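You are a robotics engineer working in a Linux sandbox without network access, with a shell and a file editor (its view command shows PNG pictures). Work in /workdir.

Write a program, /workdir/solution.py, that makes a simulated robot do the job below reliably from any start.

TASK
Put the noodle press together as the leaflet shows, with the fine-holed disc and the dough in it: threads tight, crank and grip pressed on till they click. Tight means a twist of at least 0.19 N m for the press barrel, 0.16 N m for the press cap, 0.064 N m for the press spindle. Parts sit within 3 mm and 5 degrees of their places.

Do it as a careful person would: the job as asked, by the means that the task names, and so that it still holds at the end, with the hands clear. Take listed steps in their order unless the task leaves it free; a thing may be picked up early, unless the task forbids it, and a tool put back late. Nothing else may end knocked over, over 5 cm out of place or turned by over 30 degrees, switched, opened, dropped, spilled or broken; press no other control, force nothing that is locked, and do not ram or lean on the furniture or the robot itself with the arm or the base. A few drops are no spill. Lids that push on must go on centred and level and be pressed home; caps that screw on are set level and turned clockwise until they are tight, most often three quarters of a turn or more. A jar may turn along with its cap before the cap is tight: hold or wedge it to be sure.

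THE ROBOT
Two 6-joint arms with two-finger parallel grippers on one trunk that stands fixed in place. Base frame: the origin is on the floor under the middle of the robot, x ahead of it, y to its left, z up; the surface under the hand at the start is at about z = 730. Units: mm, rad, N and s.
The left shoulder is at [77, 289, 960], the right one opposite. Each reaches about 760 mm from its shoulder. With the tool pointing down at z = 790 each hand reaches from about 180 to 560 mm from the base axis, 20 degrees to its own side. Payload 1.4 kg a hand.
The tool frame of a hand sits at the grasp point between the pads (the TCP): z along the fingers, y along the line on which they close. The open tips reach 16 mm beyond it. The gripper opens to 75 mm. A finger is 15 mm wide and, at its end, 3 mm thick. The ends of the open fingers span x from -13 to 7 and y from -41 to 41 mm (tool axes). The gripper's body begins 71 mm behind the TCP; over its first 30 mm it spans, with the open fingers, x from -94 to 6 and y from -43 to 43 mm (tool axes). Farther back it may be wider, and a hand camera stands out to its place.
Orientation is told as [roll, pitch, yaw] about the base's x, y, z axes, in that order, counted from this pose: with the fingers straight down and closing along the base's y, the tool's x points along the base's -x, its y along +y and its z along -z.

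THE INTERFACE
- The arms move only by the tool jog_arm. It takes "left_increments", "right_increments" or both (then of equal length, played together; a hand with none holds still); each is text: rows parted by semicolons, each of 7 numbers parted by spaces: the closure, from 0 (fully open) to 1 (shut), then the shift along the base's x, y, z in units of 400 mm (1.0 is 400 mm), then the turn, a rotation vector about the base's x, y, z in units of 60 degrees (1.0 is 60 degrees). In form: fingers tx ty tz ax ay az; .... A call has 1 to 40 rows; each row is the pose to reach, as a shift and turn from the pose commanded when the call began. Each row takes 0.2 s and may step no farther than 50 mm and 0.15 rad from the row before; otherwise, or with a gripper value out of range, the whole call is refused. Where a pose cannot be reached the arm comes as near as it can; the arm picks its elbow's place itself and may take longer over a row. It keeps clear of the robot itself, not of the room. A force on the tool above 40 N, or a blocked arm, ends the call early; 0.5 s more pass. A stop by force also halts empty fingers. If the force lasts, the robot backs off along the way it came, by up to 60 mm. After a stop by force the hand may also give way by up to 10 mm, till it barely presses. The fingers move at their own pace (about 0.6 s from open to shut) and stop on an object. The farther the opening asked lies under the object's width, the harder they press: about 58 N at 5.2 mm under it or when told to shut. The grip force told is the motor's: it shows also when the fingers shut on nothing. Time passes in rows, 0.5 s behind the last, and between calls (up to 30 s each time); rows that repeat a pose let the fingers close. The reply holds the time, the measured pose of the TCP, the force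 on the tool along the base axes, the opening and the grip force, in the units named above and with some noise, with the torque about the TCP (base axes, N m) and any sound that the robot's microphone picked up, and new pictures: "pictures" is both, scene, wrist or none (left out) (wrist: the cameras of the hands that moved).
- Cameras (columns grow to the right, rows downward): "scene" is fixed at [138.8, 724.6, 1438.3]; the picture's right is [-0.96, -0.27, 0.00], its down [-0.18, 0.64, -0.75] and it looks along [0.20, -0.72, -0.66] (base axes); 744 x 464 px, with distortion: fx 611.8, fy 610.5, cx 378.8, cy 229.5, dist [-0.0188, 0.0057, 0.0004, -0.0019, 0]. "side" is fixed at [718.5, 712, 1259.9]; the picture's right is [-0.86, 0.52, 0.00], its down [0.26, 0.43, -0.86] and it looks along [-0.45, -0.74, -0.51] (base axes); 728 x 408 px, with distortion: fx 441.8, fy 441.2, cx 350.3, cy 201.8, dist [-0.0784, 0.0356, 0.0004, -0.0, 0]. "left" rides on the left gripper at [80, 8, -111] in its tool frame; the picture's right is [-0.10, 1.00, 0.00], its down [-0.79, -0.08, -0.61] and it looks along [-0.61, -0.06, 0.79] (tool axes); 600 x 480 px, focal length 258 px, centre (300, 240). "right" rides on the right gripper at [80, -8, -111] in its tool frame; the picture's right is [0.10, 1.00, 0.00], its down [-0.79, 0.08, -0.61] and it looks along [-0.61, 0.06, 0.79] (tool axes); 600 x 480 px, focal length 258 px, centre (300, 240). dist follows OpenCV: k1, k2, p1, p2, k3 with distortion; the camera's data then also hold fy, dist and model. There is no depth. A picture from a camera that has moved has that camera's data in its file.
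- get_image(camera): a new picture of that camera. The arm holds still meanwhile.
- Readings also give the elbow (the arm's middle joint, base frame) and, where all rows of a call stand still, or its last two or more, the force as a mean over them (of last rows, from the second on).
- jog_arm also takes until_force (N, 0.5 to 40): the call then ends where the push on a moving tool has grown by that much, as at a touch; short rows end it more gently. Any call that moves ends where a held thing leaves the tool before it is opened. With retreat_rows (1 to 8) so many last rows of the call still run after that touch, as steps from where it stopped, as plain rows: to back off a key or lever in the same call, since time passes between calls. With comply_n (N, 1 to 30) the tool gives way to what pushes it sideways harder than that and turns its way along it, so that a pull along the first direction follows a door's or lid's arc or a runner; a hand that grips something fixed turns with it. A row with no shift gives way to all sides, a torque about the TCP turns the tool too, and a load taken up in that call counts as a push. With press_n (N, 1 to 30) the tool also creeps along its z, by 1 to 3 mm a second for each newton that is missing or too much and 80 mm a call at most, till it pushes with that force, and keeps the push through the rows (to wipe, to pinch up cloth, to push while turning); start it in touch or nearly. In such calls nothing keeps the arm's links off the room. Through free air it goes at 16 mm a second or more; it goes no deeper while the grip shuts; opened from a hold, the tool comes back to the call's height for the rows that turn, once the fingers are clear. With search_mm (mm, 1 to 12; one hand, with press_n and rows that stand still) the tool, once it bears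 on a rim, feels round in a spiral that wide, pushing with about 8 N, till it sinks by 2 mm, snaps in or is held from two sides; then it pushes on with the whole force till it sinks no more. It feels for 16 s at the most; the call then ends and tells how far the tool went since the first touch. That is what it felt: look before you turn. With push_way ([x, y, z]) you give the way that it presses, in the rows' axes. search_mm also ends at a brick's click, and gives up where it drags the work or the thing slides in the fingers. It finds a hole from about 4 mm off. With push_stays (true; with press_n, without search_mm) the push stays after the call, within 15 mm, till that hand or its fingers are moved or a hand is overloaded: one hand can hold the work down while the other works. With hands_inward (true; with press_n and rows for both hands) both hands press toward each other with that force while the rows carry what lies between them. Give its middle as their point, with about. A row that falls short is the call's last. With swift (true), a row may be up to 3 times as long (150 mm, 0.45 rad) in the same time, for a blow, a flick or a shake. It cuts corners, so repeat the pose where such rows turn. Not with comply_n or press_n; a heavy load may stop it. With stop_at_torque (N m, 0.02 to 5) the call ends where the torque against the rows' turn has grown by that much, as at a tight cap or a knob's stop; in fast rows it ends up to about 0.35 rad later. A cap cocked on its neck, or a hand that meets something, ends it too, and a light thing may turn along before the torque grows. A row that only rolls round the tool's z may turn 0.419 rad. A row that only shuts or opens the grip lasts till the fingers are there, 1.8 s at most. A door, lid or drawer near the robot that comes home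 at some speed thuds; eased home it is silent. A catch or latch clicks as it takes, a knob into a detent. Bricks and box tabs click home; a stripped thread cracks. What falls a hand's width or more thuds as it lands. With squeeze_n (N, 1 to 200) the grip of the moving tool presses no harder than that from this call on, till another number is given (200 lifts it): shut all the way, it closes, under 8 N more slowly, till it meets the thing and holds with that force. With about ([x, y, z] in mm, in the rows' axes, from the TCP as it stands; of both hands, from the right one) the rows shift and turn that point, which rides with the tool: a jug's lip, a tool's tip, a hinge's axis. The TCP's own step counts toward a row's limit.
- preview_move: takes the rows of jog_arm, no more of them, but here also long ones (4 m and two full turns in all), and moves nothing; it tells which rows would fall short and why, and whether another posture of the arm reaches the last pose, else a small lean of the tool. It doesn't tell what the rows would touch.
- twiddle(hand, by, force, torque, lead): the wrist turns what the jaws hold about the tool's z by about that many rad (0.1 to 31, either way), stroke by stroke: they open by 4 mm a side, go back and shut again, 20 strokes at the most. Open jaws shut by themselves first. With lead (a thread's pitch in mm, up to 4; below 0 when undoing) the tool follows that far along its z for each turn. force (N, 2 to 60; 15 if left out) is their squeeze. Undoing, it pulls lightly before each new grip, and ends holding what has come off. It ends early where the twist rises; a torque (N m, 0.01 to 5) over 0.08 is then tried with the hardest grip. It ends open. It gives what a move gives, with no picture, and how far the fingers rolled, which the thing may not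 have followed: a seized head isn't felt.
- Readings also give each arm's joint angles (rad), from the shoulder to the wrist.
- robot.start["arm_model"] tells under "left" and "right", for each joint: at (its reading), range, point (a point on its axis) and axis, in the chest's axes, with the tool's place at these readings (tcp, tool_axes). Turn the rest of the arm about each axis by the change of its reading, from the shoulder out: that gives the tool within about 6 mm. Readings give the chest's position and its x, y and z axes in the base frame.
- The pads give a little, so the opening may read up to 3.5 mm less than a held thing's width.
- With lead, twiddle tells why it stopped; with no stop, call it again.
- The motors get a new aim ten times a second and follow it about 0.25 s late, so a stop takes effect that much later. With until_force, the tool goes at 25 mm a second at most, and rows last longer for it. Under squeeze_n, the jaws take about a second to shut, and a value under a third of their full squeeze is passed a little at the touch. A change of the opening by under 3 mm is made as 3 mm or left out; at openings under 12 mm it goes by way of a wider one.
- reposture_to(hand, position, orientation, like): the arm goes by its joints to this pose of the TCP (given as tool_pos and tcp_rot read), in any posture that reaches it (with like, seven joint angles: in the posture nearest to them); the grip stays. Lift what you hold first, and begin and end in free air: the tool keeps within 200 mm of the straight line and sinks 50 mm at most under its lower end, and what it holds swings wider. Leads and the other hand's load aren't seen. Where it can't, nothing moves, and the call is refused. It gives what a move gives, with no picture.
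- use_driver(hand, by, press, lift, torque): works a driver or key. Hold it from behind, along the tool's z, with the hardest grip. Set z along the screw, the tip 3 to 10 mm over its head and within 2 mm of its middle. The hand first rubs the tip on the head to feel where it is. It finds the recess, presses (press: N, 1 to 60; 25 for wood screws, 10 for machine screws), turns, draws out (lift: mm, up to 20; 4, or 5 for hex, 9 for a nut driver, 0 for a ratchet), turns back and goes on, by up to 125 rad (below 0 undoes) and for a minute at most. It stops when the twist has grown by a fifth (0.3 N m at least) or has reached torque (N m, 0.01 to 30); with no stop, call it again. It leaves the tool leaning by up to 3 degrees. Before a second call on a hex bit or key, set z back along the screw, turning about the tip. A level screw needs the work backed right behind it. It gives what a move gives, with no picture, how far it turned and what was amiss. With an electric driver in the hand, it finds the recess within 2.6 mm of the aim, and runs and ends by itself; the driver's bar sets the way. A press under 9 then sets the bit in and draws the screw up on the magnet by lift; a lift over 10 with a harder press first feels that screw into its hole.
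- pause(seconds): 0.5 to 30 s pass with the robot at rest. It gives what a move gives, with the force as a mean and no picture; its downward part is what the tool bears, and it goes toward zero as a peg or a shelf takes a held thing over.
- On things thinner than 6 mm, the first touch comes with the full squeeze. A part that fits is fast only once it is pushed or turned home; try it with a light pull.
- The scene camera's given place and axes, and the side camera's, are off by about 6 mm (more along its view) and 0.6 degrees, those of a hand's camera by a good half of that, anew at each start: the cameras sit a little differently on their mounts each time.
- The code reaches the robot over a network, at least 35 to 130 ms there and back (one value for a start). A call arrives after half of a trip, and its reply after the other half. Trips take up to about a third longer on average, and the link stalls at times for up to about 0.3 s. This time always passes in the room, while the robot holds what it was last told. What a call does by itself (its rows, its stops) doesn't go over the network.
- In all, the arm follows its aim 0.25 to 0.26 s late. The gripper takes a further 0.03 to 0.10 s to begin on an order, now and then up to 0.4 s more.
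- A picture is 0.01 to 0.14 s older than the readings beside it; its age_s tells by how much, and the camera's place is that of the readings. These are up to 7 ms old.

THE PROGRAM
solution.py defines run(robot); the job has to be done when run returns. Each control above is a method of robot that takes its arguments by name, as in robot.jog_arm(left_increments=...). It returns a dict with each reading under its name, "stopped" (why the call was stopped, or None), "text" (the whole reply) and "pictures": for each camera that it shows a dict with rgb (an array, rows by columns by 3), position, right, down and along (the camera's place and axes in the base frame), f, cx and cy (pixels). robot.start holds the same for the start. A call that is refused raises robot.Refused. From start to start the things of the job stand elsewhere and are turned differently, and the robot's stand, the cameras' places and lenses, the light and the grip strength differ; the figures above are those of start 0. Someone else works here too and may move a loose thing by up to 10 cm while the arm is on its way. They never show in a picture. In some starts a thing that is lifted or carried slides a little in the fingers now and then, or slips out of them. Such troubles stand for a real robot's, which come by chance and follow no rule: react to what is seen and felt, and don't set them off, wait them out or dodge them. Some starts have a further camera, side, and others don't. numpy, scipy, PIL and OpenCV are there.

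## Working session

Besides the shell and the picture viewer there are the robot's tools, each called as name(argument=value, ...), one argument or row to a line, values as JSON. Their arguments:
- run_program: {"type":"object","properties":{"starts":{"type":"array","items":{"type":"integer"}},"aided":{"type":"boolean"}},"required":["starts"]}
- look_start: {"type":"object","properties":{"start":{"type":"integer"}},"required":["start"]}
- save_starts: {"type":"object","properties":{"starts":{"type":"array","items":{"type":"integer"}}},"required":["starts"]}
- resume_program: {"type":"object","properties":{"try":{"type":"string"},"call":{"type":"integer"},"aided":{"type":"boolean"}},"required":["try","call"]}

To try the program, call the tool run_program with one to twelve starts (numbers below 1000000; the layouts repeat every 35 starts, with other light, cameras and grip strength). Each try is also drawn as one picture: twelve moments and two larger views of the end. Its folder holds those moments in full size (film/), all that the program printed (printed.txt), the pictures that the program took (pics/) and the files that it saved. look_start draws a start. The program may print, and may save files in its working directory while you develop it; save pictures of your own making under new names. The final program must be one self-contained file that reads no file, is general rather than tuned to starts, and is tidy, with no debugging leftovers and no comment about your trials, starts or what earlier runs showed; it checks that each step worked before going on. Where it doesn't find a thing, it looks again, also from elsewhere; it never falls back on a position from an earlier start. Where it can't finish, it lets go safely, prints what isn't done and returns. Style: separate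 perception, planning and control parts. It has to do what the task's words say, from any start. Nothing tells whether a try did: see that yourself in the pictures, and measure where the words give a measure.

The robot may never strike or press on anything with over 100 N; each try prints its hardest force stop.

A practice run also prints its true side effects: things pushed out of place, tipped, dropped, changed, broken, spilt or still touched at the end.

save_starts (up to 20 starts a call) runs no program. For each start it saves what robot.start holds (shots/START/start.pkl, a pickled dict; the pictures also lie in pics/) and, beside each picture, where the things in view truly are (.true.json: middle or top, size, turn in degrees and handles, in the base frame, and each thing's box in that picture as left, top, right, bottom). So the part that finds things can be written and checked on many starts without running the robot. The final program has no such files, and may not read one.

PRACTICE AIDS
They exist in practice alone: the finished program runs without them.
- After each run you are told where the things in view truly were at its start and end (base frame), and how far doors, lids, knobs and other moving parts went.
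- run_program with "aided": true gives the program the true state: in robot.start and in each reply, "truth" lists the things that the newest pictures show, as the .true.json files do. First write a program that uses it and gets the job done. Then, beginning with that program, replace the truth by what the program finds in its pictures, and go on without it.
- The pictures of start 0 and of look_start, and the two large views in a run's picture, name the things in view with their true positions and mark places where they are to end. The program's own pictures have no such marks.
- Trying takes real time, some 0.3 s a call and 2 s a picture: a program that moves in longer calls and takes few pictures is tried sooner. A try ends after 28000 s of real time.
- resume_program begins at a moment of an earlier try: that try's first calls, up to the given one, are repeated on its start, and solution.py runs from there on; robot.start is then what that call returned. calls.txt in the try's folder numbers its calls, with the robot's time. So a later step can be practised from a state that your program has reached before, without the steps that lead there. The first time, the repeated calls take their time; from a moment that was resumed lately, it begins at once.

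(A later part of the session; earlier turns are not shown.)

```bash
cd /workdir; cat src/30_find.py src/32_tell.py src/34_follow.py
```

```text
# =============================================================================
# Perception: finding the parts
# =============================================================================

YELLOW, RED, PLAIN = np.eye(3)
UPRIGHT, UPSIDE_DOWN, ON_SIDE, ON_FLANK = np.eye(3), turn(np.pi * X), turn(np.pi / 2 * Y), turn(np.pi / 2 * X)


@dataclass
class Rest:
    """A way for a part to lie: its axes, how many headings differ, how unusual it is, and what it lies on."""

    axes: np.ndarray
    headings: int = 1
    oddity: float = 0.0
    support: str = None
    height: float = 0.0

    def shape(self, name):
        return SHAPES[name].joined(SHAPES[self.support], pose(-self.height * Z)) if self.support else SHAPES[name]

    def poses(self, shape):
        """The shape's poses with its middle over the origin."""
        axes = turn(np.linspace(0, 2 * np.pi, self.headings, endpoint=False)[:, None] * Z) @ self.axes
        lowest = (shape.corners @ self.axes.T)[:, 2].min()
        return pose(-(axes @ shape.middle) * [1, 1, 0] - lowest * Z, axes)


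# The colours of each part, and its ways to lie.
LOOKS = {
    "ring": (YELLOW + RED, [Rest(UPRIGHT, 36)]),
    "press": (YELLOW + RED, [Rest(UPRIGHT, 36)]),
    "barrel": (YELLOW, [Rest(ON_SIDE, 24), Rest(UPRIGHT)]),
    "dough": (YELLOW, [Rest(UPRIGHT), Rest(ON_SIDE, 24)]),
    "cap": (YELLOW, [Rest(UPRIGHT), Rest(UPSIDE_DOWN, oddity=0.1)]),
    "piston": (YELLOW, [Rest(UPRIGHT), Rest(UPSIDE_DOWN, oddity=0.1)]),
    "disc": (YELLOW, [Rest(UPRIGHT, support="post", height=10), Rest(UPRIGHT, oddity=0.1)]),
    "grip": (RED, [Rest(ON_SIDE, 24), Rest(UPRIGHT, oddity=0.1)]),
    "spindle": (PLAIN, [Rest(UPRIGHT, 24, support="block"), Rest(ON_SIDE, 36, 0.15)]),
    "crank": (PLAIN, [Rest(UPRIGHT, 36, support="bar", height=8), Rest(UPRIGHT, 36, 0.15), Rest(ON_FLANK, 36, 0.15), Rest(ON_FLANK.T, 36, 0.15)]),
}


@dataclass
class Sighting(Thing):
    """A place where a part may be."""

    name: str
    rest: Rest
    tilted: bool = False
    score: float = 0.0

    @property
    def support(self):
        return self.rest.support and Thing(SHAPES[self.rest.support], self.pose @ pose(-self.rest.height * Z))

    def overlaps(self, other):
        points = place(inverse(other.pose) @ self.pose, self.shape.probes[0])
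        return np.linalg.norm(self.middle - other.middle) < 18 or np.mean(other.shape.distance(points) < 0) > 0.04


def floor_height(local, spread=0.0):
    """The height of the board or the table under points; both in the board's frame."""
    return np.where(np.all(np.abs(local[..., :2]) < BOARD_HALF + np.asarray(spread)[..., None], -1), 0.0, TABLE_TOP - BOARD_TOP)


class Volume:
    """The space over the workplace, carved by pictures: how surely each cell holds something of each colour."""

    CELL = 3.5
    LOW, HIGH = np.array([-250.0, -490.0, -14.0]), np.array([330.0, 490.0, 130.0])

    def __init__(self, board_pose, shots):
        self.board_pose = board_pose
        self.random = np.random.default_rng(0)
        lines = [np.arange(a, b, self.CELL, dtype=np.float32) for a, b in zip(self.LOW, self.HIGH)]
        self.cells = np.stack(np.meshgrid(*lines, indexing="ij"), -1)
        points = self.cells.reshape(-1, 3)
        votes, weights = np.zeros((len(points), 4), np.float32), np.zeros((len(points), 2), np.float32)
        live = np.arange(len(points))
        for shot in shots:
            camera = (inverse(board_pose) @ shot.camera).astype(np.float32)
            pixels = shot.project(points[live], camera)
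            seen = shot.sees(pixels) & ((points[live] - camera[:3, 3]) @ camera[:3, 2] > 40)
            index, rays = live[seen], points[live[seen]] - camera[:3, 3]
            yellow, red, table, board = sample(shot.materials, pixels[seen]).T
            over_board = floor_height(camera[:3, 3] + rays * camera[2, 3] / np.maximum(-rays[:, 2:], 1e-3), -4.0) == 0
            empty = np.where(over_board, board, np.maximum(board, table))
            plain = (1 - yellow) * (1 - red) * (1 - empty)
            weight = 300 / np.maximum(np.linalg.norm(rays, axis=1), 200)
            votes[index] += weight[:, None] * np.c_[yellow, red, plain * over_board, empty]
            weights[index] += weight[:, None] * np.c_[np.ones(len(index)), np.where(over_board, 1, 1 - plain)]
            live = live[votes[live, 3] < 2.5]
        shares = votes[:, :3] / (weights[:, [0, 0, 1]] + 0.1)
        solid = ramp(votes[:, 3] / (weights[:, 0] + 0.1), 0.4, 0.05)
        self.filled = (ramp(shares, 0.25, 0.7) * solid[:, None]).reshape(self.cells.shape).astype(np.float32)

    def clear(self, thing, margin=5.0):
        """Empties the cells that a known thing accounts for."""
        shape, where = thing.shape, inverse(self.board_pose) @ thing.pose
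        near = np.argwhere(self.filled.any(-1))
        points = place(inverse(where), self.cells[tuple(near.T)])
        planes = ConvexHull(shape.corners).equations
        inside = ((points @ planes[:, :3].T + planes[:, 3]).max(1) < margin) & (shape.distance(points) < margin + 22)
        self.filled[tuple(near[inside].T)] = 0

    def _scores(self, grid, shape, poses, order):
        inner, shell = (ndimage.map_coordinates(grid, np.moveaxis((place(poses, points) - self.LOW) / self.CELL, -1, 0), order=order).mean(-1)
                        for points in shape.probes)
        return inner - 0.8 * shell

    def _refine(self, grid, shape, where, free):
        """Climbs from a pose to the best one near it: on its level, or else free to tilt and rise."""
        spread = np.array([4, 4, 4, 0.2, 0.2, 0.15] if free else [3, 3, 0, 0, 0, 0.08])
        for scale in np.geomspace(1.0, 0.15, 14 if free else 6):
            steps = np.vstack([np.zeros(6), self.random.normal(0, scale * spread, (80, 6))])
            middle = place(where, shape.middle[None])[0]
            poses = pose(middle + steps[:, :3], turn(steps[:, 3:])) @ pose(-middle) @ where
            corners = place(poses, shape.corners)
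            sunk = (floor_height(corners, -3.0) - corners[..., 2]).max(-1)
            scores = self._scores(grid, shape, poses, 1) - 0.02 * free * np.maximum(np.abs(sunk) - 1.5, 0)
            where = poses[scores.argmax()]
        return scores.max(), where

    def sightings(self, name, count, fallen):
        """The likeliest ways for a part to lie at each of count places; one that has fallen may lean on anything."""
        colour, rests = LOOKS[name]
        grid = np.minimum(self.filled @ colour.astype(np.float32), 1)
        spots = self.cells[::2, ::2, 0][ndimage.maximum_filter(grid[:, :, :14].max(2), 3)[::2, ::2] > 0.5]
        spots[:, 2] = floor_height(spots)
        shapes = [rest.shape(name) for rest in rests]
        origins = [rest.poses(shape) for rest, shape in zip(rests, shapes)]
        scores = [np.array([self._scores(grid, shape, shifted(origin, spots), 0) for origin in poses])
                  for shape, poses in zip(shapes, origins)]
        best = np.max([each.max(0) - rest.oddity for each, rest in zip(scores, rests)], 0)
        out = []
        for _ in range(count):
            if best.max(initial=0) < 0.15:
                break
            near = np.linalg.norm(spots - spots[best.argmax()], axis=1) < max(SHAPES[name].radius, 30)
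            best[near] = 0
            for rest, shape, poses, each in zip(rests, shapes, origins, scores):
                k, spot = np.unravel_index(np.where(near, each, -1).argmax(), each.shape)
                overhangs = np.any(np.abs(spots[spot, :2]) > BOARD_HALF - 0.4 * shape.radius)
                for tilted in (False, True) if (overhangs or fallen) and not rest.support else (False,):
                    score, where = self._refine(grid, shape, shifted(poses[k], spots[spot]), tilted)
                    out.append(Sighting(shape, self.board_pose @ where, name, rest, tilted, score - rest.oddity - 0.07 * tilted))
        return out


def resting_belief(thing, shift=8.0, spin=0.15, tilt=0.008):
    """A belief about a thing that rests on something, which is the less level the greater tilt is."""
    return Belief(thing.shape, thing.pose, [shift, shift, max(1.5, 25 * tilt), tilt, tilt, spin], pose(thing.middle))


def nearest_shots(thing, shots, count):
    """The nearest shots that show a thing."""
    def distance(shot):
        ahead = (thing.middle - shot.camera[:3, 3]) @ shot.camera[:3, 2] > 40
        share = shot.sees(shot.project(place(thing.pose, thing.shape.corners))).mean()
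        return np.linalg.norm(thing.middle - shot.camera[:3, 3]) / share ** 2 if ahead and share > 0.5 else np.inf

    return sorted((shot for shot in shots if distance(shot) < np.inf), key=distance)[:count]


def end_for_end(thing):
    """The pose of a long part that lies the other way round."""
    long_axis = thing.pose[:3, np.ptp(thing.shape.corners, axis=0).argmax()]
    across = np.cross(long_axis, np.cross(Z, long_axis)) if abs(long_axis[2]) < 0.99 else X
    return turned(thing.pose, np.pi * unit(across), thing.middle)


def confirm(sighting, shots):
    """Lays a sighting on the edges in the shots, and adds to its score how well they agree."""
    shots = nearest_shots(sighting, shots, 4)
    options = [sighting.pose] + [end_for_end(sighting)] * (sighting.name == "crank" or sighting.rest.axes is ON_SIDE and sighting.name in ("grip", "spindle"))
    beliefs = [resting_belief(Thing(sighting.shape, where), 3, 0.1, 0.2 if sighting.tilted else 0.008) for where in options]
    for belief in beliefs:
        fit_shapes([belief], shots, (5, 2.5), shakes=0.7)
    best = max(beliefs, key=lambda belief: belief.match)
    sighting.pose, sighting.score = best.pose, sighting.score + best.match


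def find_parts(board_pose, shots, wanted, known=()):
    """Sightings for the wanted parts (a name may come several times) that agree with each other and with known things."""
    volume, wanted, chosen = Volume(board_pose, shots), list(wanted), []
    for thing in known:
        volume.clear(thing)
    for least in (1.3, 1.0, 0.75):
        candidates = []
        for name in dict.fromkeys(wanted):
            found = volume.sightings(name, 2 + wanted.count(name), bool(known))
            top = max([sighting.score for sighting in found], default=0)
            candidates += [sighting for sighting in found if sighting.score > top - 0.25]
        for sighting in candidates:
            confirm(sighting, shots)
        for sighting in sorted(candidates, key=lambda sighting: -sighting.score):
            if sighting.name in wanted and sighting.score > least and not any(sighting.overlaps(other) for other in chosen):
                wanted.remove(sighting.name)
                chosen.append(sighting)
                volume.clear(sighting)
    return chosen
# =============================================================================
# Perception: telling like things apart
# =============================================================================

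def hole_count(disc, shot):
    """How many separate dark spots a shot shows on a disc's face."""
    line = np.arange(-21, 21.1, 0.35)
    face = np.stack(np.meshgrid(line, line, [2.3], indexing="ij"), -1)[:, :, 0]
    light = np.log(sample(shot.tones[0][..., 1], shot.project(place(disc, face))))
    dark = cv2.morphologyEx(light, cv2.MORPH_BLACKHAT, np.ones((15, 15))) * (np.hypot(face[..., 0], face[..., 1]) < 21)
    return ndimage.label(dark > max(0.05, 0.45 * np.percentile(dark, 99)))[1]


def square_heading(spindle, shot):
    """The heading, up to quarter turns, of the square on an upright spindle's head, and how well it matches."""
    head = Shape(Lathe([(0, 97), (10.6, 97), (10.6, 109), (0, 109)]), *SHAPES["spindle"].solids[1:], steel=True)
    found = []
    for spin in np.radians(np.arange(0, 90, 15)):
        where = pose(spindle[:3, 3], turn(spin * Z))
        whole = Belief(head, where, [2.5, 2.5, 1, 1e-4, 1e-4, 0.2], where @ pose(109 * Z))
        scan_shape(whole, [shot], level_steps(6, 0.7))
        fit_shapes([whole], [shot], (2, 1.5))
        square = Belief(Shape(*head.solids[1:]), whole.pose, [0.2, 0.2, 0.2, 1e-4, 1e-4, 0.1], whole.pose @ pose(109 * Z))
        fit_shapes([square], [shot], (1.5, 1.5))
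        found.append((heading(square.pose[:3, 0]), (whole.match + square.match) / 2))
    return max(found, key=lambda each: each[1])


def knurl_lead(barrel, shots):
    """How much more ribbed a barrel looks above its middle than below it; below zero if it is the other way up."""
    lead = 0.0
    for shot in shots:
        eye = place(inverse(barrel), shot.camera[None, :3, 3])[0]
        around = 25 * level(heading(eye) + np.arange(-0.9, 0.9, 0.02))
        bands = around + (55 + np.outer([1, -1], np.arange(8, 28, 2.0)))[..., None, None] * Z
        pixels = shot.project(place(barrel, bands))
        if shot.sees(pixels).all():
            light = sample(np.log(shot.rgb[..., 1] + np.float32(10)), pixels).mean(1)
            ribs = np.abs(light - ndimage.gaussian_filter1d(light, 3, axis=1)).mean(1)
            lead += (ribs[0] - ribs[1]) / (ribs.sum() + 0.01)
    return lead
# =============================================================================
# Perception: keeping track of things from near
# =============================================================================

def refit(thing, shots, reaches=(12, 32)):
    """A belief about a resting thing that may have shifted, and perhaps turned a little."""
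    tilt = 0.05 if thing.tilted else 0.008
    best = None
    for reach in reaches:
        belief = resting_belief(thing, reach / 2, tilt=tilt)
        scan_shape(belief, shots, level_steps(reach, 1.5, (-0.08, -0.04, 0, 0.04, 0.08)))
        fit_shapes([belief], shots, (5, 3, 2), shakes=0.7 * (len(shots) > 1))
        if best is None or belief.match > best.match + 0.08:
            best = belief
        if best.match > 0.65:
            break
    return best


def still_there(thing, shots):
    """Whether the shots show a resting thing about where it was; if so its pose is brought up to date."""
    shots = nearest_shots(thing, shots, 4)
    belief = refit(thing, shots, (9,))
    if belief.match > 0.6:
        thing.pose = belief.pose
    return belief.match > 0.6


def held_belief(tool, cargo, slide):
    """A belief about what a hand holds: centred by the jaws, free to slide and swing between them."""
    return Belief(cargo.shape, tool @ cargo.pose, [slide, slide / 3, slide, 0.005 * slide, 0.025 * slide, 0.005 * slide],
                  tool @ pose(8 * Z))


def slide_steps(reach):
    """Steps by which a held thing may have slid and swung between the jaws."""
    line = np.arange(-reach, reach + 0.1, 1.5)
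    return np.array([(x, 0, z, 0, swing, 0) for x in line for z in line for swing in line * 0.025])


def press_belief(ring, height, shift):
    """A belief about the press that lets it lean a little about its axis at a height."""
    return Belief(ring.shape, ring.pose, [shift, shift, 1 + shift / 4, 0.008, 0.008, 0.01 * shift], ring.pose @ pose(height * Z))


def find_press(press, shot, height, screens=(), reach=21):
    """A belief about the press from one shot, which may show it off its place by reach."""
    belief = press_belief(press, height, 0.4 * reach)
    scan_shape(belief, [shot], level_steps(reach, min(reach / 10, 1.5), (-0.08, -0.04, 0, 0.04, 0.08)), screens)
    fit_shapes([belief], [shot], (5, 3, 2), screens)
    return belief


def register(shot, thing, reach, screens=()):
    """Corrects a shot's camera so that it shows a thing where it is taken to be."""
    view = pose(thing.middle, turn_onto(Z, thing.middle - shot.camera[:3, 3]))
    belief = Belief(thing.shape, thing.pose, [reach / 2, reach / 2, 5, 0.02, 0.02, 0.02], view)
    scan_shape(belief, [shot], level_steps(reach, 1.5), screens)
    fit_shapes([belief], [shot], (5, 3, 2), screens)
    shot.correct(thing.pose @ inverse(belief.pose))


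def levelled(where, height):
    """The pose that stands upright and has the same point on its axis at a height."""
    return pose(place(where, height * Z[None])[0] - height * Z, turn(heading(where[:3, 0]) * Z))


class Watch:
    """Follows a held part and the press's mouth in two pictures at a time.

    One is the carrying hand's own. The other hand stands still at the side; the press shows where its camera is.
    """

    def __init__(self, cargo, press, mouth):
        self.cargo, self.press, self.mouth = cargo, press, mouth
        self.side_camera = None

    def update(self, own, side, anew):
        """Refits both, anew or from the last look. Tells whether the pictures show them."""
        cargo, press = held_belief(own.tool, self.cargo, 3.0 if anew else 1.2), self.press
        if anew:
            screens = [(cargo.shape, cargo.pose)]
            press = find_press(press, own, self.mouth, screens)
            side.mask_other_hand(own.tool, own.opening)
            register(side, Thing(press.shape.joined(cargo.shape, inverse(press.pose) @ cargo.pose), press.pose), 27)
            side.mask_other_hand(own.tool, own.opening)
            scan_shape(cargo, [own, side], slide_steps(9), [(press.shape, press.pose)])
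        else:
            side.correct(self.side_camera @ inverse(side.camera))
            side.mask_other_hand(own.tool, own.opening)
        press = press_belief(press, self.mouth, 2.5)
        cameras = fit_shapes([cargo, press], [own, side], (6, 3, 2), shakes=[0, 2])
        if min(cargo.match, press.match) < 0.5:
            return False
        self.cargo.pose, self.press.pose = inverse(own.tool) @ cargo.pose, levelled(press.pose, self.mouth)
        self.side_camera = self.press.pose @ inverse(press.pose) @ cameras[1]
        return True
```

```bash
cd /workdir; cat src/40_room.py src/42_grasps.py src/44_views.py
```

```text
# =============================================================================
# Planning: room for the arms
# =============================================================================

# Spheres (x, z, radius) that fill a finger, and (x, y, z, radius) that cover the rest of the right hand.
FINGER_SPHERES = np.array([(x, z, radius) for z, radius, row in (
    (14.3, 1.7, (5, -1.5, -8)), (8, 2.8, (4, -5, -13)), (0, 3.8, (3, -7, -17)), (-10, 5, (2, -11, -25)),
    (-22, 6.5, (0, -16, -33)), (-36, 9.5, (-2, -25, -47)), (-52, 12.5, (-5, -35, -62)), (-66, 13, (-6, -45, -82)))
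    for x in row], float)
BODY_SPHERES = np.array([(x, y, -92, 22) for x in (-70, -44, -14) for y in (-28, 0, 28)]
                        + [(-44, 0, z, 37) for z in (-125, -155, -185)]
                        + [(10, -3, -116, 13), (45, -5, -120, 13), (88, -8, -124, 26)], float)
WRIST = np.array([[-44.0, 0.0, -166.0]])
FAR = 80.0


@dataclass
class Posture:
    """An arm's joint angles, its opening, and what it carries (with the pose in the tool's frame)."""

    q: np.ndarray
    opening: float = FULL_OPENING
    cargo: Thing = None


class Room:
    """What stands where, and how much room that leaves an arm.

    All clearances are reckoned so that TIGHT is just enough to grasp by, and WIDE enough to travel by.
    """

    TIGHT, WIDE = 5.0, 24.0
    JOINT_ROOM = 0.07

    def __init__(self, calibration):
        self.calibration, self.chains = calibration, calibration.chains
        self.things = {}
        self.postures = {}
        self.random = np.random.default_rng(0)

    def take(self, name):
        """Takes a part off the list of things, and returns it; what it lay on stays."""
        thing = self.things.pop(name)
        if thing.support:
            self.things[name + "'s support"] = thing.support
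        return thing

    def put(self, name, thing):
        """Enters a part in the list of things; what it lies on counts as a piece of it."""
        self.things[name] = thing
        if thing.support:
            self.things.pop(name + "'s support", None)

    def spheres(self, side, posture):
        """Centres (..., n, 3) and radii of spheres round the fingers, the hand, the wrist and the links."""
        x, z, radius = FINGER_SPHERES.T
        hand = np.vstack([np.c_[x, sign * (posture.opening / 2 + radius), z, radius] for sign in (1, -1)]
                         + [BODY_SPHERES * np.r_[MIRROR[side], 1]])
        points, _, tool = self.chains[side].joints(posture.q)
        wrist = place(tool, WRIST)
        shares = np.array([0.0, 0.3, 0.6, 0.85])[:, None]
        links = [wrist + 1.6 * (points[..., 4:5, :] - wrist)]
        links += [points[..., j:j + 1, :] + shares * (points[..., j - 1:j, :] - points[..., j:j + 1, :]) for j in (3, 2)]
        return np.concatenate([place(tool, hand[:, :3])] + links, -2), np.r_[hand[:, 3], 42, [50] * 8], tool

    def floor(self, points, spread=0.0):
        """The height of the board or table under points."""
        return BOARD_TOP + floor_height(place(inverse(self.calibration.board_pose), points), spread)

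    def _behind(self, points):
        """Distance from what may stand behind the board: the leaning leaflet, and pots past its end."""
        x, y, z = np.moveaxis(place(inverse(self.calibration.board_pose), points), -1, 0)
        x = x - BOARD_HALF[0] - 30
        slope = 0.58 * (z + BOARD_TOP - TABLE_TOP) - 0.81 * x
        return np.minimum(slope, np.maximum.reduce([-x, BOARD_HALF[1] - np.abs(y), z - 240]))

    @staticmethod
    def from_thing(thing, centres, radii):
        out = np.full(centres.shape[:-1], FAR)
        radii = np.broadcast_to(radii, out.shape)
        near = np.sum((centres - thing.middle) ** 2, -1) < (thing.shape.radius + radii + 40) ** 2
        out[near] = thing.shape.distance(place(inverse(thing.pose), centres[near])) - radii[near]
        return out.min(-1)

    @staticmethod
    def _between(centres, radii, other_centres, other_radii):
        squares = (np.sum(centres ** 2, -1)[..., None] + np.sum(other_centres ** 2, -1)[..., None, :]
                   - 2 * centres @ np.swapaxes(other_centres, -1, -2))
        return (np.sqrt(np.maximum(squares, 0)) - radii[:, None] - other_radii).min((-1, -2))

    def clearance(self, side, posture, close=(), skip=(), others=None):
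        """The arm's least clearance in each of the posture's joint angles (n, 6); -FAR where out of range.

        It may come very near the things named in close; others is the other arm's posture.
        """
        out = np.full(len(posture.q), -FAR)
        able = self.chains[side].room(posture.q) > self.JOINT_ROOM
        if not able.any():
            return out
        centres, radii, tool = self.spheres(side, Posture(posture.q[able], posture.opening))
        coarse = np.r_[1, 15:25, 25, 39:len(radii)]
        hand, links = coarse[:-8], coarse[-4:]
        least = np.minimum.reduce([
            (centres[..., 2] - radii - self.floor(centres, radii + 3)).min(-1) + 4,
            (self._behind(centres) - radii).min(-1),
            (PLATFORM.distance(centres[:, hand]) - radii[hand]).min(-1) - 5,
            np.linalg.norm((place(tool, WRIST)[:, 0] - self.chains[side].base)[:, :2], axis=1) - 60,
            self._between(centres[:, hand], radii[hand], centres[:, links], radii[links]),
            self._between(centres[:, hand], radii[hand], self.chains[side].base + np.outer([-50, 20], Z), np.full(2, 70.0))])
        other_centres, other_radii, _ = self.spheres(other_side(side), others or self.postures[other_side(side)])
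        least = np.minimum(least, self._between(centres[:, coarse], radii[coarse], other_centres[coarse], other_radii[coarse]) - 12)
        cargo = None if posture.cargo is None else place(tool @ posture.cargo.pose, posture.cargo.shape.corners)
        if cargo is not None:
            least = np.minimum.reduce([least, (cargo[..., 2] - self.floor(cargo)).min(-1) + 8, self._behind(cargo).min(-1) + 15,
                                       PLATFORM.distance(cargo).min(-1),
                                       self._between(cargo, np.zeros(cargo.shape[1]), other_centres, other_radii)])
        for name, thing in self.things.items():
            if name not in skip:
                ease = self.TIGHT * (name in close)
                least = np.minimum(least, self.from_thing(thing, centres, radii) + ease)
                if cargo is not None and name not in close:
                    least = np.minimum(least, self.from_thing(thing, cargo, 0.0))
        out[able] = least
        return out

    def overlooks(self, side, tools, point):
        """Whether the hand's camera sees past the robot's platform to a point and its surroundings."""
        eyes = (tools @ self.calibration.mount(side))[..., :3, 3]
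        share = np.clip((eyes[..., 2] - PLATFORM.high[2]) / np.maximum(eyes[..., 2] - point[2], 1), 0, 1)
        return eyes[..., 0] + share * (point[0] - 30 - eyes[..., 0]) > PLATFORM.high[0]

    def grounded(self, thing):
        """The thing's pose, raised if it is thought to lie below the board's or the table's top."""
        points = place(thing.pose, thing.shape.corners)
        return shifted(thing.pose, max(0.0, (self.floor(points, -5.0) - points[:, 2]).max()) * Z)

    def footing(self, thing, skip=()):
        """How far a thing that is set down lies from the others and from the board's borders."""
        points = place(thing.pose, thing.shape.corners)
        inside = BOARD_HALF - np.abs(place(inverse(self.calibration.board_pose), points)[:, :2])
        return min([inside.min() + 20] + [float(self.from_thing(other, points, 0.0))
                                          for name, other in self.things.items() if name not in skip])

    def steps(self, side, corners, stride=28.0):
        """Joint angles, a row apart, along straight pieces in joint space."""
        out = []
        for a, b in zip(corners, corners[1:]):
            tools = self.chains[side].fk(np.linspace(a, b, 5))
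            length = np.linalg.norm(np.diff(tools[:, :3, 3], axis=0), axis=1).sum()
            count = int(max(length, 300 * np.abs(b - a).max(), 260 * gap(tools[0], tools[-1])[1]) / stride) + 1
            out.append(np.linspace(a, b, count + 1)[1:])
        return np.vstack(out)

    def route(self, side, goal, skip=()):
        """Joint angles, a row apart, from the arm's present posture to goal; None if there is no way."""
        now, chain = self.postures[side], self.chains[side]
        now = Posture(np.clip(now.q, chain.low + self.JOINT_ROOM + 0.01, chain.high - self.JOINT_ROOM - 0.01), now.opening, now.cargo)

        def room_at(q):
            return self.clearance(side, Posture(np.array(q), now.opening, now.cargo), skip=skip)

        def shortfall(corners):
            path = self.steps(side, corners, 14.0)
            climb = 2.5 * np.arange(len(path))
            wanted = np.minimum(self.WIDE, np.minimum(ends[0] + climb, ends[1] + climb[::-1]) - 1.5)
            return (wanted - room_at(path)).max()

        def raised(q):
            tool = chain.fk(q)
            options = [chain.ik(shifted(tool, height * Z)) for height in (40, 90, 150)]
            options += [q - lift * np.array([0, 1, back, 0, 0, 0]) for lift in (0.15, 0.3, 0.5) for back in (0, -0.8)]
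            return [[]] + [[option] for option, room in zip(options, room_at(options)) if room > self.TIGHT]

        def length(corners):
            return np.linalg.norm(np.diff(corners, axis=0) * [1.5, 1.5, 1.2, 0.6, 0.6, 0.3], axis=1).sum()

        if not np.isfinite(goal).all():
            return None
        ends = room_at([now.q, goal])
        ends[0] = max(ends[0], -10.0)
        if shortfall([now.q, goal]) <= 0:
            return self.steps(side, [now.q, goal])
        ways = sorted(([now.q] + up + down + [goal] for up in raised(now.q) for down in raised(goal)), key=length)
        vias = (now.q + goal) / 2 + self.random.normal(0, 1, (300, 6)) * [0.3, 0.4, 0.4, 0.5, 0.4, 0.6]
        detours = []
        for via in vias[room_at(vias) > self.WIDE]:
            way = ways[self.random.integers(len(ways))]
            detours.append(way[:(len(way) + 1) // 2] + [via] + way[(len(way) + 1) // 2:])
        best, least = None, 8.0
        for way in ways + sorted(detours, key=length)[:80]:
            missing = shortfall(way)
            if missing < least:
                best, least = way, missing
            if missing <= 0:
                break
        return None if best is None else self.steps(side, best)
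# =============================================================================
# Planning: grasps and transfers
# =============================================================================

@dataclass
class Hold:
    """A way to hold a part: across width at a height on its axis, depth beyond the TCP, leaning by tilt.

    The hand aims lower by the length dig, so that the fingertips are sure to bear on the board.
    """

    width: float
    height: float
    depth: float
    tilt: float
    merit: float = 0.0
    frame: np.ndarray = field(default_factory=lambda: np.eye(4))
    dig: float = 0.0

    @property
    def jaws(self):
        """The opening to come with."""
        return min(FULL_OPENING, self.width + 16)

    def grasps(self, spins):
        """The tool's poses in the part's frame, from these sides."""
        axes = hand_axes(spins, self.tilt)
        return self.frame @ pose(self.height * Z - self.depth * axes[..., 2], axes)


def holds(width, height, depth, tilts, best=0.0, merit=0.0, frame=np.eye(4)):
    """Holds at several tilts (degrees); the nearer to the best tilt, the better."""
    return [Hold(width, height, depth, np.radians(tilt), merit - abs(tilt - best) / 12, frame) for tilt in tilts]


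def low_holds(width, foot, tilts, best=0.0, merit=0.0, dig=0.0):
    """Holds with the fingertips' lowest corner at the height foot."""
    out = holds(width, foot, 10, tilts, best, merit)
    for hold in out:
        hold.height += 6 * np.cos(hold.tilt) + max(7 * np.sin(hold.tilt), -10 * np.sin(hold.tilt))
        hold.dig = dig
    return out


@dataclass
class Part:
    """How a part is handled: its holds, the squeeze, and the sides from which it can be taken.

    lies lists whether it can be set down upright (False) and on its side (True). A soft part is pressed in by
    give and no more. It is lifted clear by rise, and in the press the jaws may open by leeway.
    """

    holds: list
    squeeze: float
    spins: np.ndarray = field(default_factory=lambda: np.radians(np.arange(0, 360, 15)))
    round: bool = True
    lies: tuple = (False,)
    give: float = 0.0
    rise: float = 30.0
    leeway: float = 16.0

    @cached_property
    def grasps(self):
        return np.array([hold.grasps(self.spins) for hold in self.holds])


HANDLE_FRAME = pose([0, 0, 9.5]) @ ALONG_X
STEEP = (-100, -85, -70, -55, -45, -35, -20, 0, 20, 35, 45, 55, 70, 85, 100, 115, 130)
GENTLE = (-30, -15, 0, 10, 20, 30, 40, 48)
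PARTS = {
    "ring": Part(low_holds(61, 3, GENTLE, 10), 200, round=False),
    "disc": Part(holds(49, 1.1, 11, (-10, 0, 10, 20, 30, 37), 0) + low_holds(49, 1.3, (0, 7), 0, -20, dig=6), 18, lies=(), leeway=6),
    "barrel": Part(holds(51, 78, 0, STEEP, 30) + holds(50, 95, 3, STEEP[:-3], 20, -1), 200, lies=(False, True)),
    "dough": Part(holds(41, 70, 6, STEEP[2:-3], 10) + holds(41, 45, 2, STEEP + (145,), 40, -15), 200, lies=(False, True), give=6),
    "piston": Part(low_holds(16, 13.5, GENTLE) + low_holds(42.6, 2, GENTLE, merit=-15), 30, leeway=9),
    "cap": Part(low_holds(57.5, 2.5, GENTLE) + low_holds(23.6, 17, GENTLE, merit=-3), 200),
    "spindle": Part(holds(21.2, 103, 3, GENTLE + (60,)) + holds(21.2, 103, 12, (-105, -90, -75, -60, -45, 45, 60, 75, 90, 105), 0, -5),
                    200, lies=(True,), rise=50),
    "crank": Part(low_holds(19, 1.5, (-40, -30, -20, -10, 0, 10, 20, 30, 40), 5), 200, np.array([0, np.pi]), round=False),
    "grip": Part(holds(21, 19, 10, STEEP, 30), 200, lies=(False, True)),
}
RIM = Part(low_holds(61, 16, (0, 10, 20, 30)), 12)
HANDLE = Part(holds(19, 110, 11.5, (-58, -52, -46), -30, 0, HANDLE_FRAME), 200, np.array([np.pi]), round=False)


@dataclass
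class Stand:
    """A pose of a part, with each side's scores (holds, spins) for handling it there."""

    pose: np.ndarray
    scores: dict
    merit: float = 0.0

    @property
    def best(self):
        return max(scores.max() for scores in self.scores.values())


@dataclass
class Transfer:
    """One hand takes a part at grasp (the tool in the part's frame) and lets it go with the tool at release.

    choice is the grasp's place in the part's table of holds and spins.
    """

    side: str
    hold: Hold
    grasp: np.ndarray
    goal: np.ndarray
    release: np.ndarray
    choice: tuple


def withdrawn(tools, distance):
    return tools @ pose([0, 0, -distance])


def strain(q):
    """How unsteady the arm is for being stretched out."""
    return 8 * ramp(q[..., 2], 1.0, 0.7) + 60 * ramp(q[..., 2], 0.7, 0.4)


def upright(spot, yaw=0.0):
    return pose(spot, turn(yaw * Z))


def lying(shape, spot, yaw):
    """A round part on its side with its middle over a spot and its top end toward the heading yaw."""
    axes = np.array([Z, np.cross(level(yaw), Z), level(yaw)]).T
    return pose(spot + shape.corners[:, 0].max() * Z - axes @ shape.middle, axes)


class GraspPlanner:
    """Chooses hands, holds and spots to set things down by trying them all against the room."""

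    STAND_OFF = 45.0
    TRANSFER_COST = 45.0

    def __init__(self, room):
        self.room = room
        self.parked = {side: Posture(room.chains[side].ik(pose([240, -400, 985] * MIRROR[side], hand_axes(-0.5 * MIRROR[side][1], 0.1))))
                       for side in SIDES}

    def rate(self, side, name, part, thing, rise=30.0, close=(), others=None, usable=None):
        """Scores (holds, spins) for handling a part, placed as thing, that comes or goes rise mm upright.

        The score is -inf where there is no room, and for holds that are not usable.
        """
        room, chain, where = self.room, self.room.chains[side], thing.pose
        scores = np.full((len(part.holds), len(part.spins)), -np.inf)
        tools = where @ part.grasps
        able = (tools[..., 2, 2] < 0.2) & (chain.room(chain.ik(tools)) > room.JOINT_ROOM + 0.04)
        for row, hold, poses, spins in zip(scores, part.holds, tools, able):
            if not spins.any() or (usable and not usable(hold)):
                continue
            poses = poses[spins]
            way = [poses, shifted(poses, rise * Z), withdrawn(poses, 20), withdrawn(poses, self.STAND_OFF)]
            q = chain.ik(np.stack(way))
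            joint_room = chain.room(q).min(0)
            own = room.from_thing(thing, *room.spheres(side, Posture(q[0], hold.width + 3))[:2])
            clear = room.clearance(side, Posture(q.reshape(-1, 6), hold.jaws), close, (name,), others or self.parked[other_side(side)])
            clear = clear.reshape(len(way), -1) - [[0], [3], [2], [6]]
            score = (hold.merit + 0.6 * np.minimum(clear, 20).mean(0) + 15 * np.minimum(joint_room, 0.35)
                     - 1.5 * np.abs(q[0, :, 4] - np.pi / 2) - 0.5 * np.abs(q[0, :, 5]) - strain(q).max(0)
                     - 40 * ~room.overlooks(side, way[3], where[:3, 3]))
            good = (clear.min(0) >= room.TIGHT) & (own > -0.5) & (joint_room > room.JOINT_ROOM + 0.04)
            row[spins] = np.where(good & (np.ptp(q, axis=0).max(-1) < 0.9), score, -np.inf)
        return scores

    def stand(self, name, where, merit=0.0, sides=SIDES, **conditions):
        part, thing = PARTS[name], Thing(SHAPES[name], where)
        return Stand(where, {side: self.rate(side, name, part, thing, **conditions) if side in sides
                             else np.full(part.grasps.shape[:2], -np.inf) for side in SIDES}, merit)

    def present_stand(self, name, close=()):
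        return self.stand(name, self.room.grounded(self.room.things[name]), rise=PARTS[name].rise, close=close)

    def spots(self, stride):
        """Points on a grid over the board, where a hand may reach them."""
        x, y = (np.arange(-half + 38, half - 37, stride) for half in BOARD_HALF)
        spots = place(self.room.calibration.board_pose, np.array([(a, b, 0) for a in x for b in y]))
        return spots[(spots[:, 0] > 230) & (spots[:, 0] < 500) & (np.abs(spots[:, 1]) < 380)]

    def relays(self, name, flat):
        """Stands on free spots of the board: upright ones, or flat ones."""
        shape, part = SHAPES[name], PARTS[name]
        yaws = np.radians(np.arange(0, 360, 45)) if flat or not part.round else [0.0]
        poses = [lying(shape, spot, yaw) if flat else upright(spot, yaw) for spot in self.spots(35) for yaw in yaws]
        footing = np.array([self.room.footing(Thing(shape, where), (name,)) for where in poses])
        merits = np.minimum(footing, 55) / 5 - 11 - 8 * flat
        chosen = []
        for k in np.argsort(-merits + self.room.random.uniform(0, 3, len(poses))):
            if footing[k] > 25 and len(chosen) < 90 and all(np.hypot(*np.multiply(gap(poses[k], poses[j]), (1, 90))) > 65 for j in chosen):
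                chosen.append(k)
        return [self.stand(name, poses[k], merits[k]) for k in chosen]

    def transfers(self, name, ends, close=()):
        """The best series of transfers that brings a part to one of the end stands; empty if there is none."""
        part = PARTS[name]
        stands = [self.present_stand(name, close)] + ends
        worth, way = self._best_way(part, stands, len(ends))
        for flat in part.lies:
            if worth > (-60 if flat else -25):
                break
            stands += self.relays(name, flat)
            worth, way = self._best_way(part, stands, len(ends))
        return [self._transfer(part, stands[a], stands[b]) for a, b in zip(way, way[1:])]

    @staticmethod
    def links(part, stands):
        """The worth of the best single transfer from each stand to each other one."""
        scores = np.array([np.concatenate([s.scores[side].max(1) if part.round else s.scores[side].ravel() for side in SIDES]) for s in stands])
        return (scores[:, None] + scores).max(-1) + np.array([s.merit for s in stands])

    def _best_way(self, part, stands, end_count):
        """The worth of the best way from the first stand to an end stand (they follow it), and its stands."""
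        links = self.links(part, stands) - self.TRANSFER_COST
        links[1:1 + end_count] = -np.inf
        worth, ways = links[0], [[0, k] for k in range(len(stands))]
        for _ in range(2):
            longer = worth[:, None] + links
            ways = [ways[j] + [k] if longer[j, k] > worth[k] else ways[k] for k, j in enumerate(longer.argmax(0))]
            worth = np.maximum(worth, longer.max(0))
        end = 1 + worth[1:1 + end_count].argmax()
        return worth[end], ways[end] if np.isfinite(worth[end]) else []

    @staticmethod
    def _transfer(part, start, end):
        taken, given = (np.array([stand.scores[side] for side in SIDES]) for stand in (start, end))
        total = taken + (given.max(-1, keepdims=True) if part.round else given)
        side, hold, first = np.unravel_index(total.argmax(), total.shape)
        second = given[side, hold].argmax() if part.round else first
        return Transfer(SIDES[side], part.holds[hold], part.grasps[hold, first], end.pose, end.pose @ part.grasps[hold, second], (hold, first))

    @staticmethod
    def releases(part, transfer, ends):
        """Scores, goals and tool poses of the ways to bring a part to the end stands, once it is held for a transfer."""
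        hold, first = transfer.choice
        ways = [(end.merit + end.scores[transfer.side][hold, spin], end.pose, end.pose @ part.grasps[hold, spin])
                for end in ends for spin in (range(len(part.spins)) if part.round else [first])]
        return sorted((way for way in ways if np.isfinite(way[0])), key=lambda way: -way[0])
# =============================================================================
# Planning: where to look from
# =============================================================================

# Tool positions, and yaw (from the line to the arm's base) and pitch in degrees, that show the whole
# workplace from several sides. They are told for the right hand; the left one mirrors them.
SURVEY = ((230, -210, 970, -30, 10), (470, -110, 970, -30, 25), (450, -170, 940, -90, 10), (400, -330, 920, -70, 25),
          (420, -50, 940, 60, 20), (430, -250, 980, 80, 15), (430, -430, 935, 80, 25), (425, -440, 935, 95, -10),
          (380, -460, 930, 95, 25), (240, -430, 950, 80, -10))
CLEAR_RAY = unit([-0.29, 0.0, 1.0])
WATCH_DIP = 0.45


def survey_poses(chain, side):
    views = np.array(SURVEY, float)
    positions = views[:, :3] * MIRROR[side]
    yaws = heading(positions - chain.base) + MIRROR[side][1] * np.radians(views[:, 3])
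    return pose(positions, hand_axes(yaws, np.radians(views[:, 4])))


def swing_way(tool):
    """The way in which a held part may swing, and in which its own hand's camera judges it worst."""
    return tool[:3, 0] - 0.7 * tool[:3, 2]


def viewpoints(room, point, size, others, dip, across=None):
    """Scores, sides and tool poses, the best first, from which an open hand sees what lies within size of a point.

    others gives, for each side that may look, the posture of the other arm. The view should go down by the
    angle dip and, seen from above, run square to the direction across.
    """
    yaws, pitches, ranges = (a.ravel() for a in np.meshgrid(
        np.radians(np.arange(0, 360, 12)), np.radians(np.arange(-60, 81, 10)), max(180, 2.9 * size) + np.array([0, 30, 60, 90, 130, 180])))
    axes = hand_axes(yaws, pitches)
    rays = axes @ CLEAR_RAY
    merit = -ranges / 25 + 4 * np.minimum(pitches + 0.35, 0) - 7 * np.abs(np.arcsin(-rays[:, 2]) - dip)
    if across is not None:
        merit += 12 * np.abs(np.sin(heading(rays) - heading(across)))
    options = []
    for side, other in others.items():
        tools = pose(point - ranges[:, None] * rays - axes @ room.calibration.mount(side)[:3, 3], axes)
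        q = room.chains[side].ik(tools)
        good = (room.clearance(side, Posture(q), others=other) >= room.WIDE) & room.overlooks(side, tools, point)
        centres, radii = (a[2 * len(FINGER_SPHERES):] for a in room.spheres(other_side(side), other)[:2])
        nearest = point - np.clip(rays @ (point - centres).T, 0, ranges[:, None])[..., None] * rays[:, None]
        hidden = ramp((np.linalg.norm(nearest - centres, axis=-1) - radii).min(1), 25, 0)
        score = (merit + 10 * np.minimum(room.chains[side].room(q), 0.3) - 0.5 * np.abs(q[:, 5]) - strain(q) - 20 * hidden
                 + 3 * room.overlooks(side, tools, at_height(pose(point), BOARD_TOP)[:3, 3]))
        options += [(score[k], side, tools[k]) for k in np.flatnonzero(good)]
    chosen = []
    for score, side, tool in sorted(options, key=lambda option: -option[0]):
        if len(chosen) < 6 and all(side != other or gap(tool, near)[0] > 70 for _, other, near in chosen):
            chosen.append((score, side, tool))
    return chosen
```

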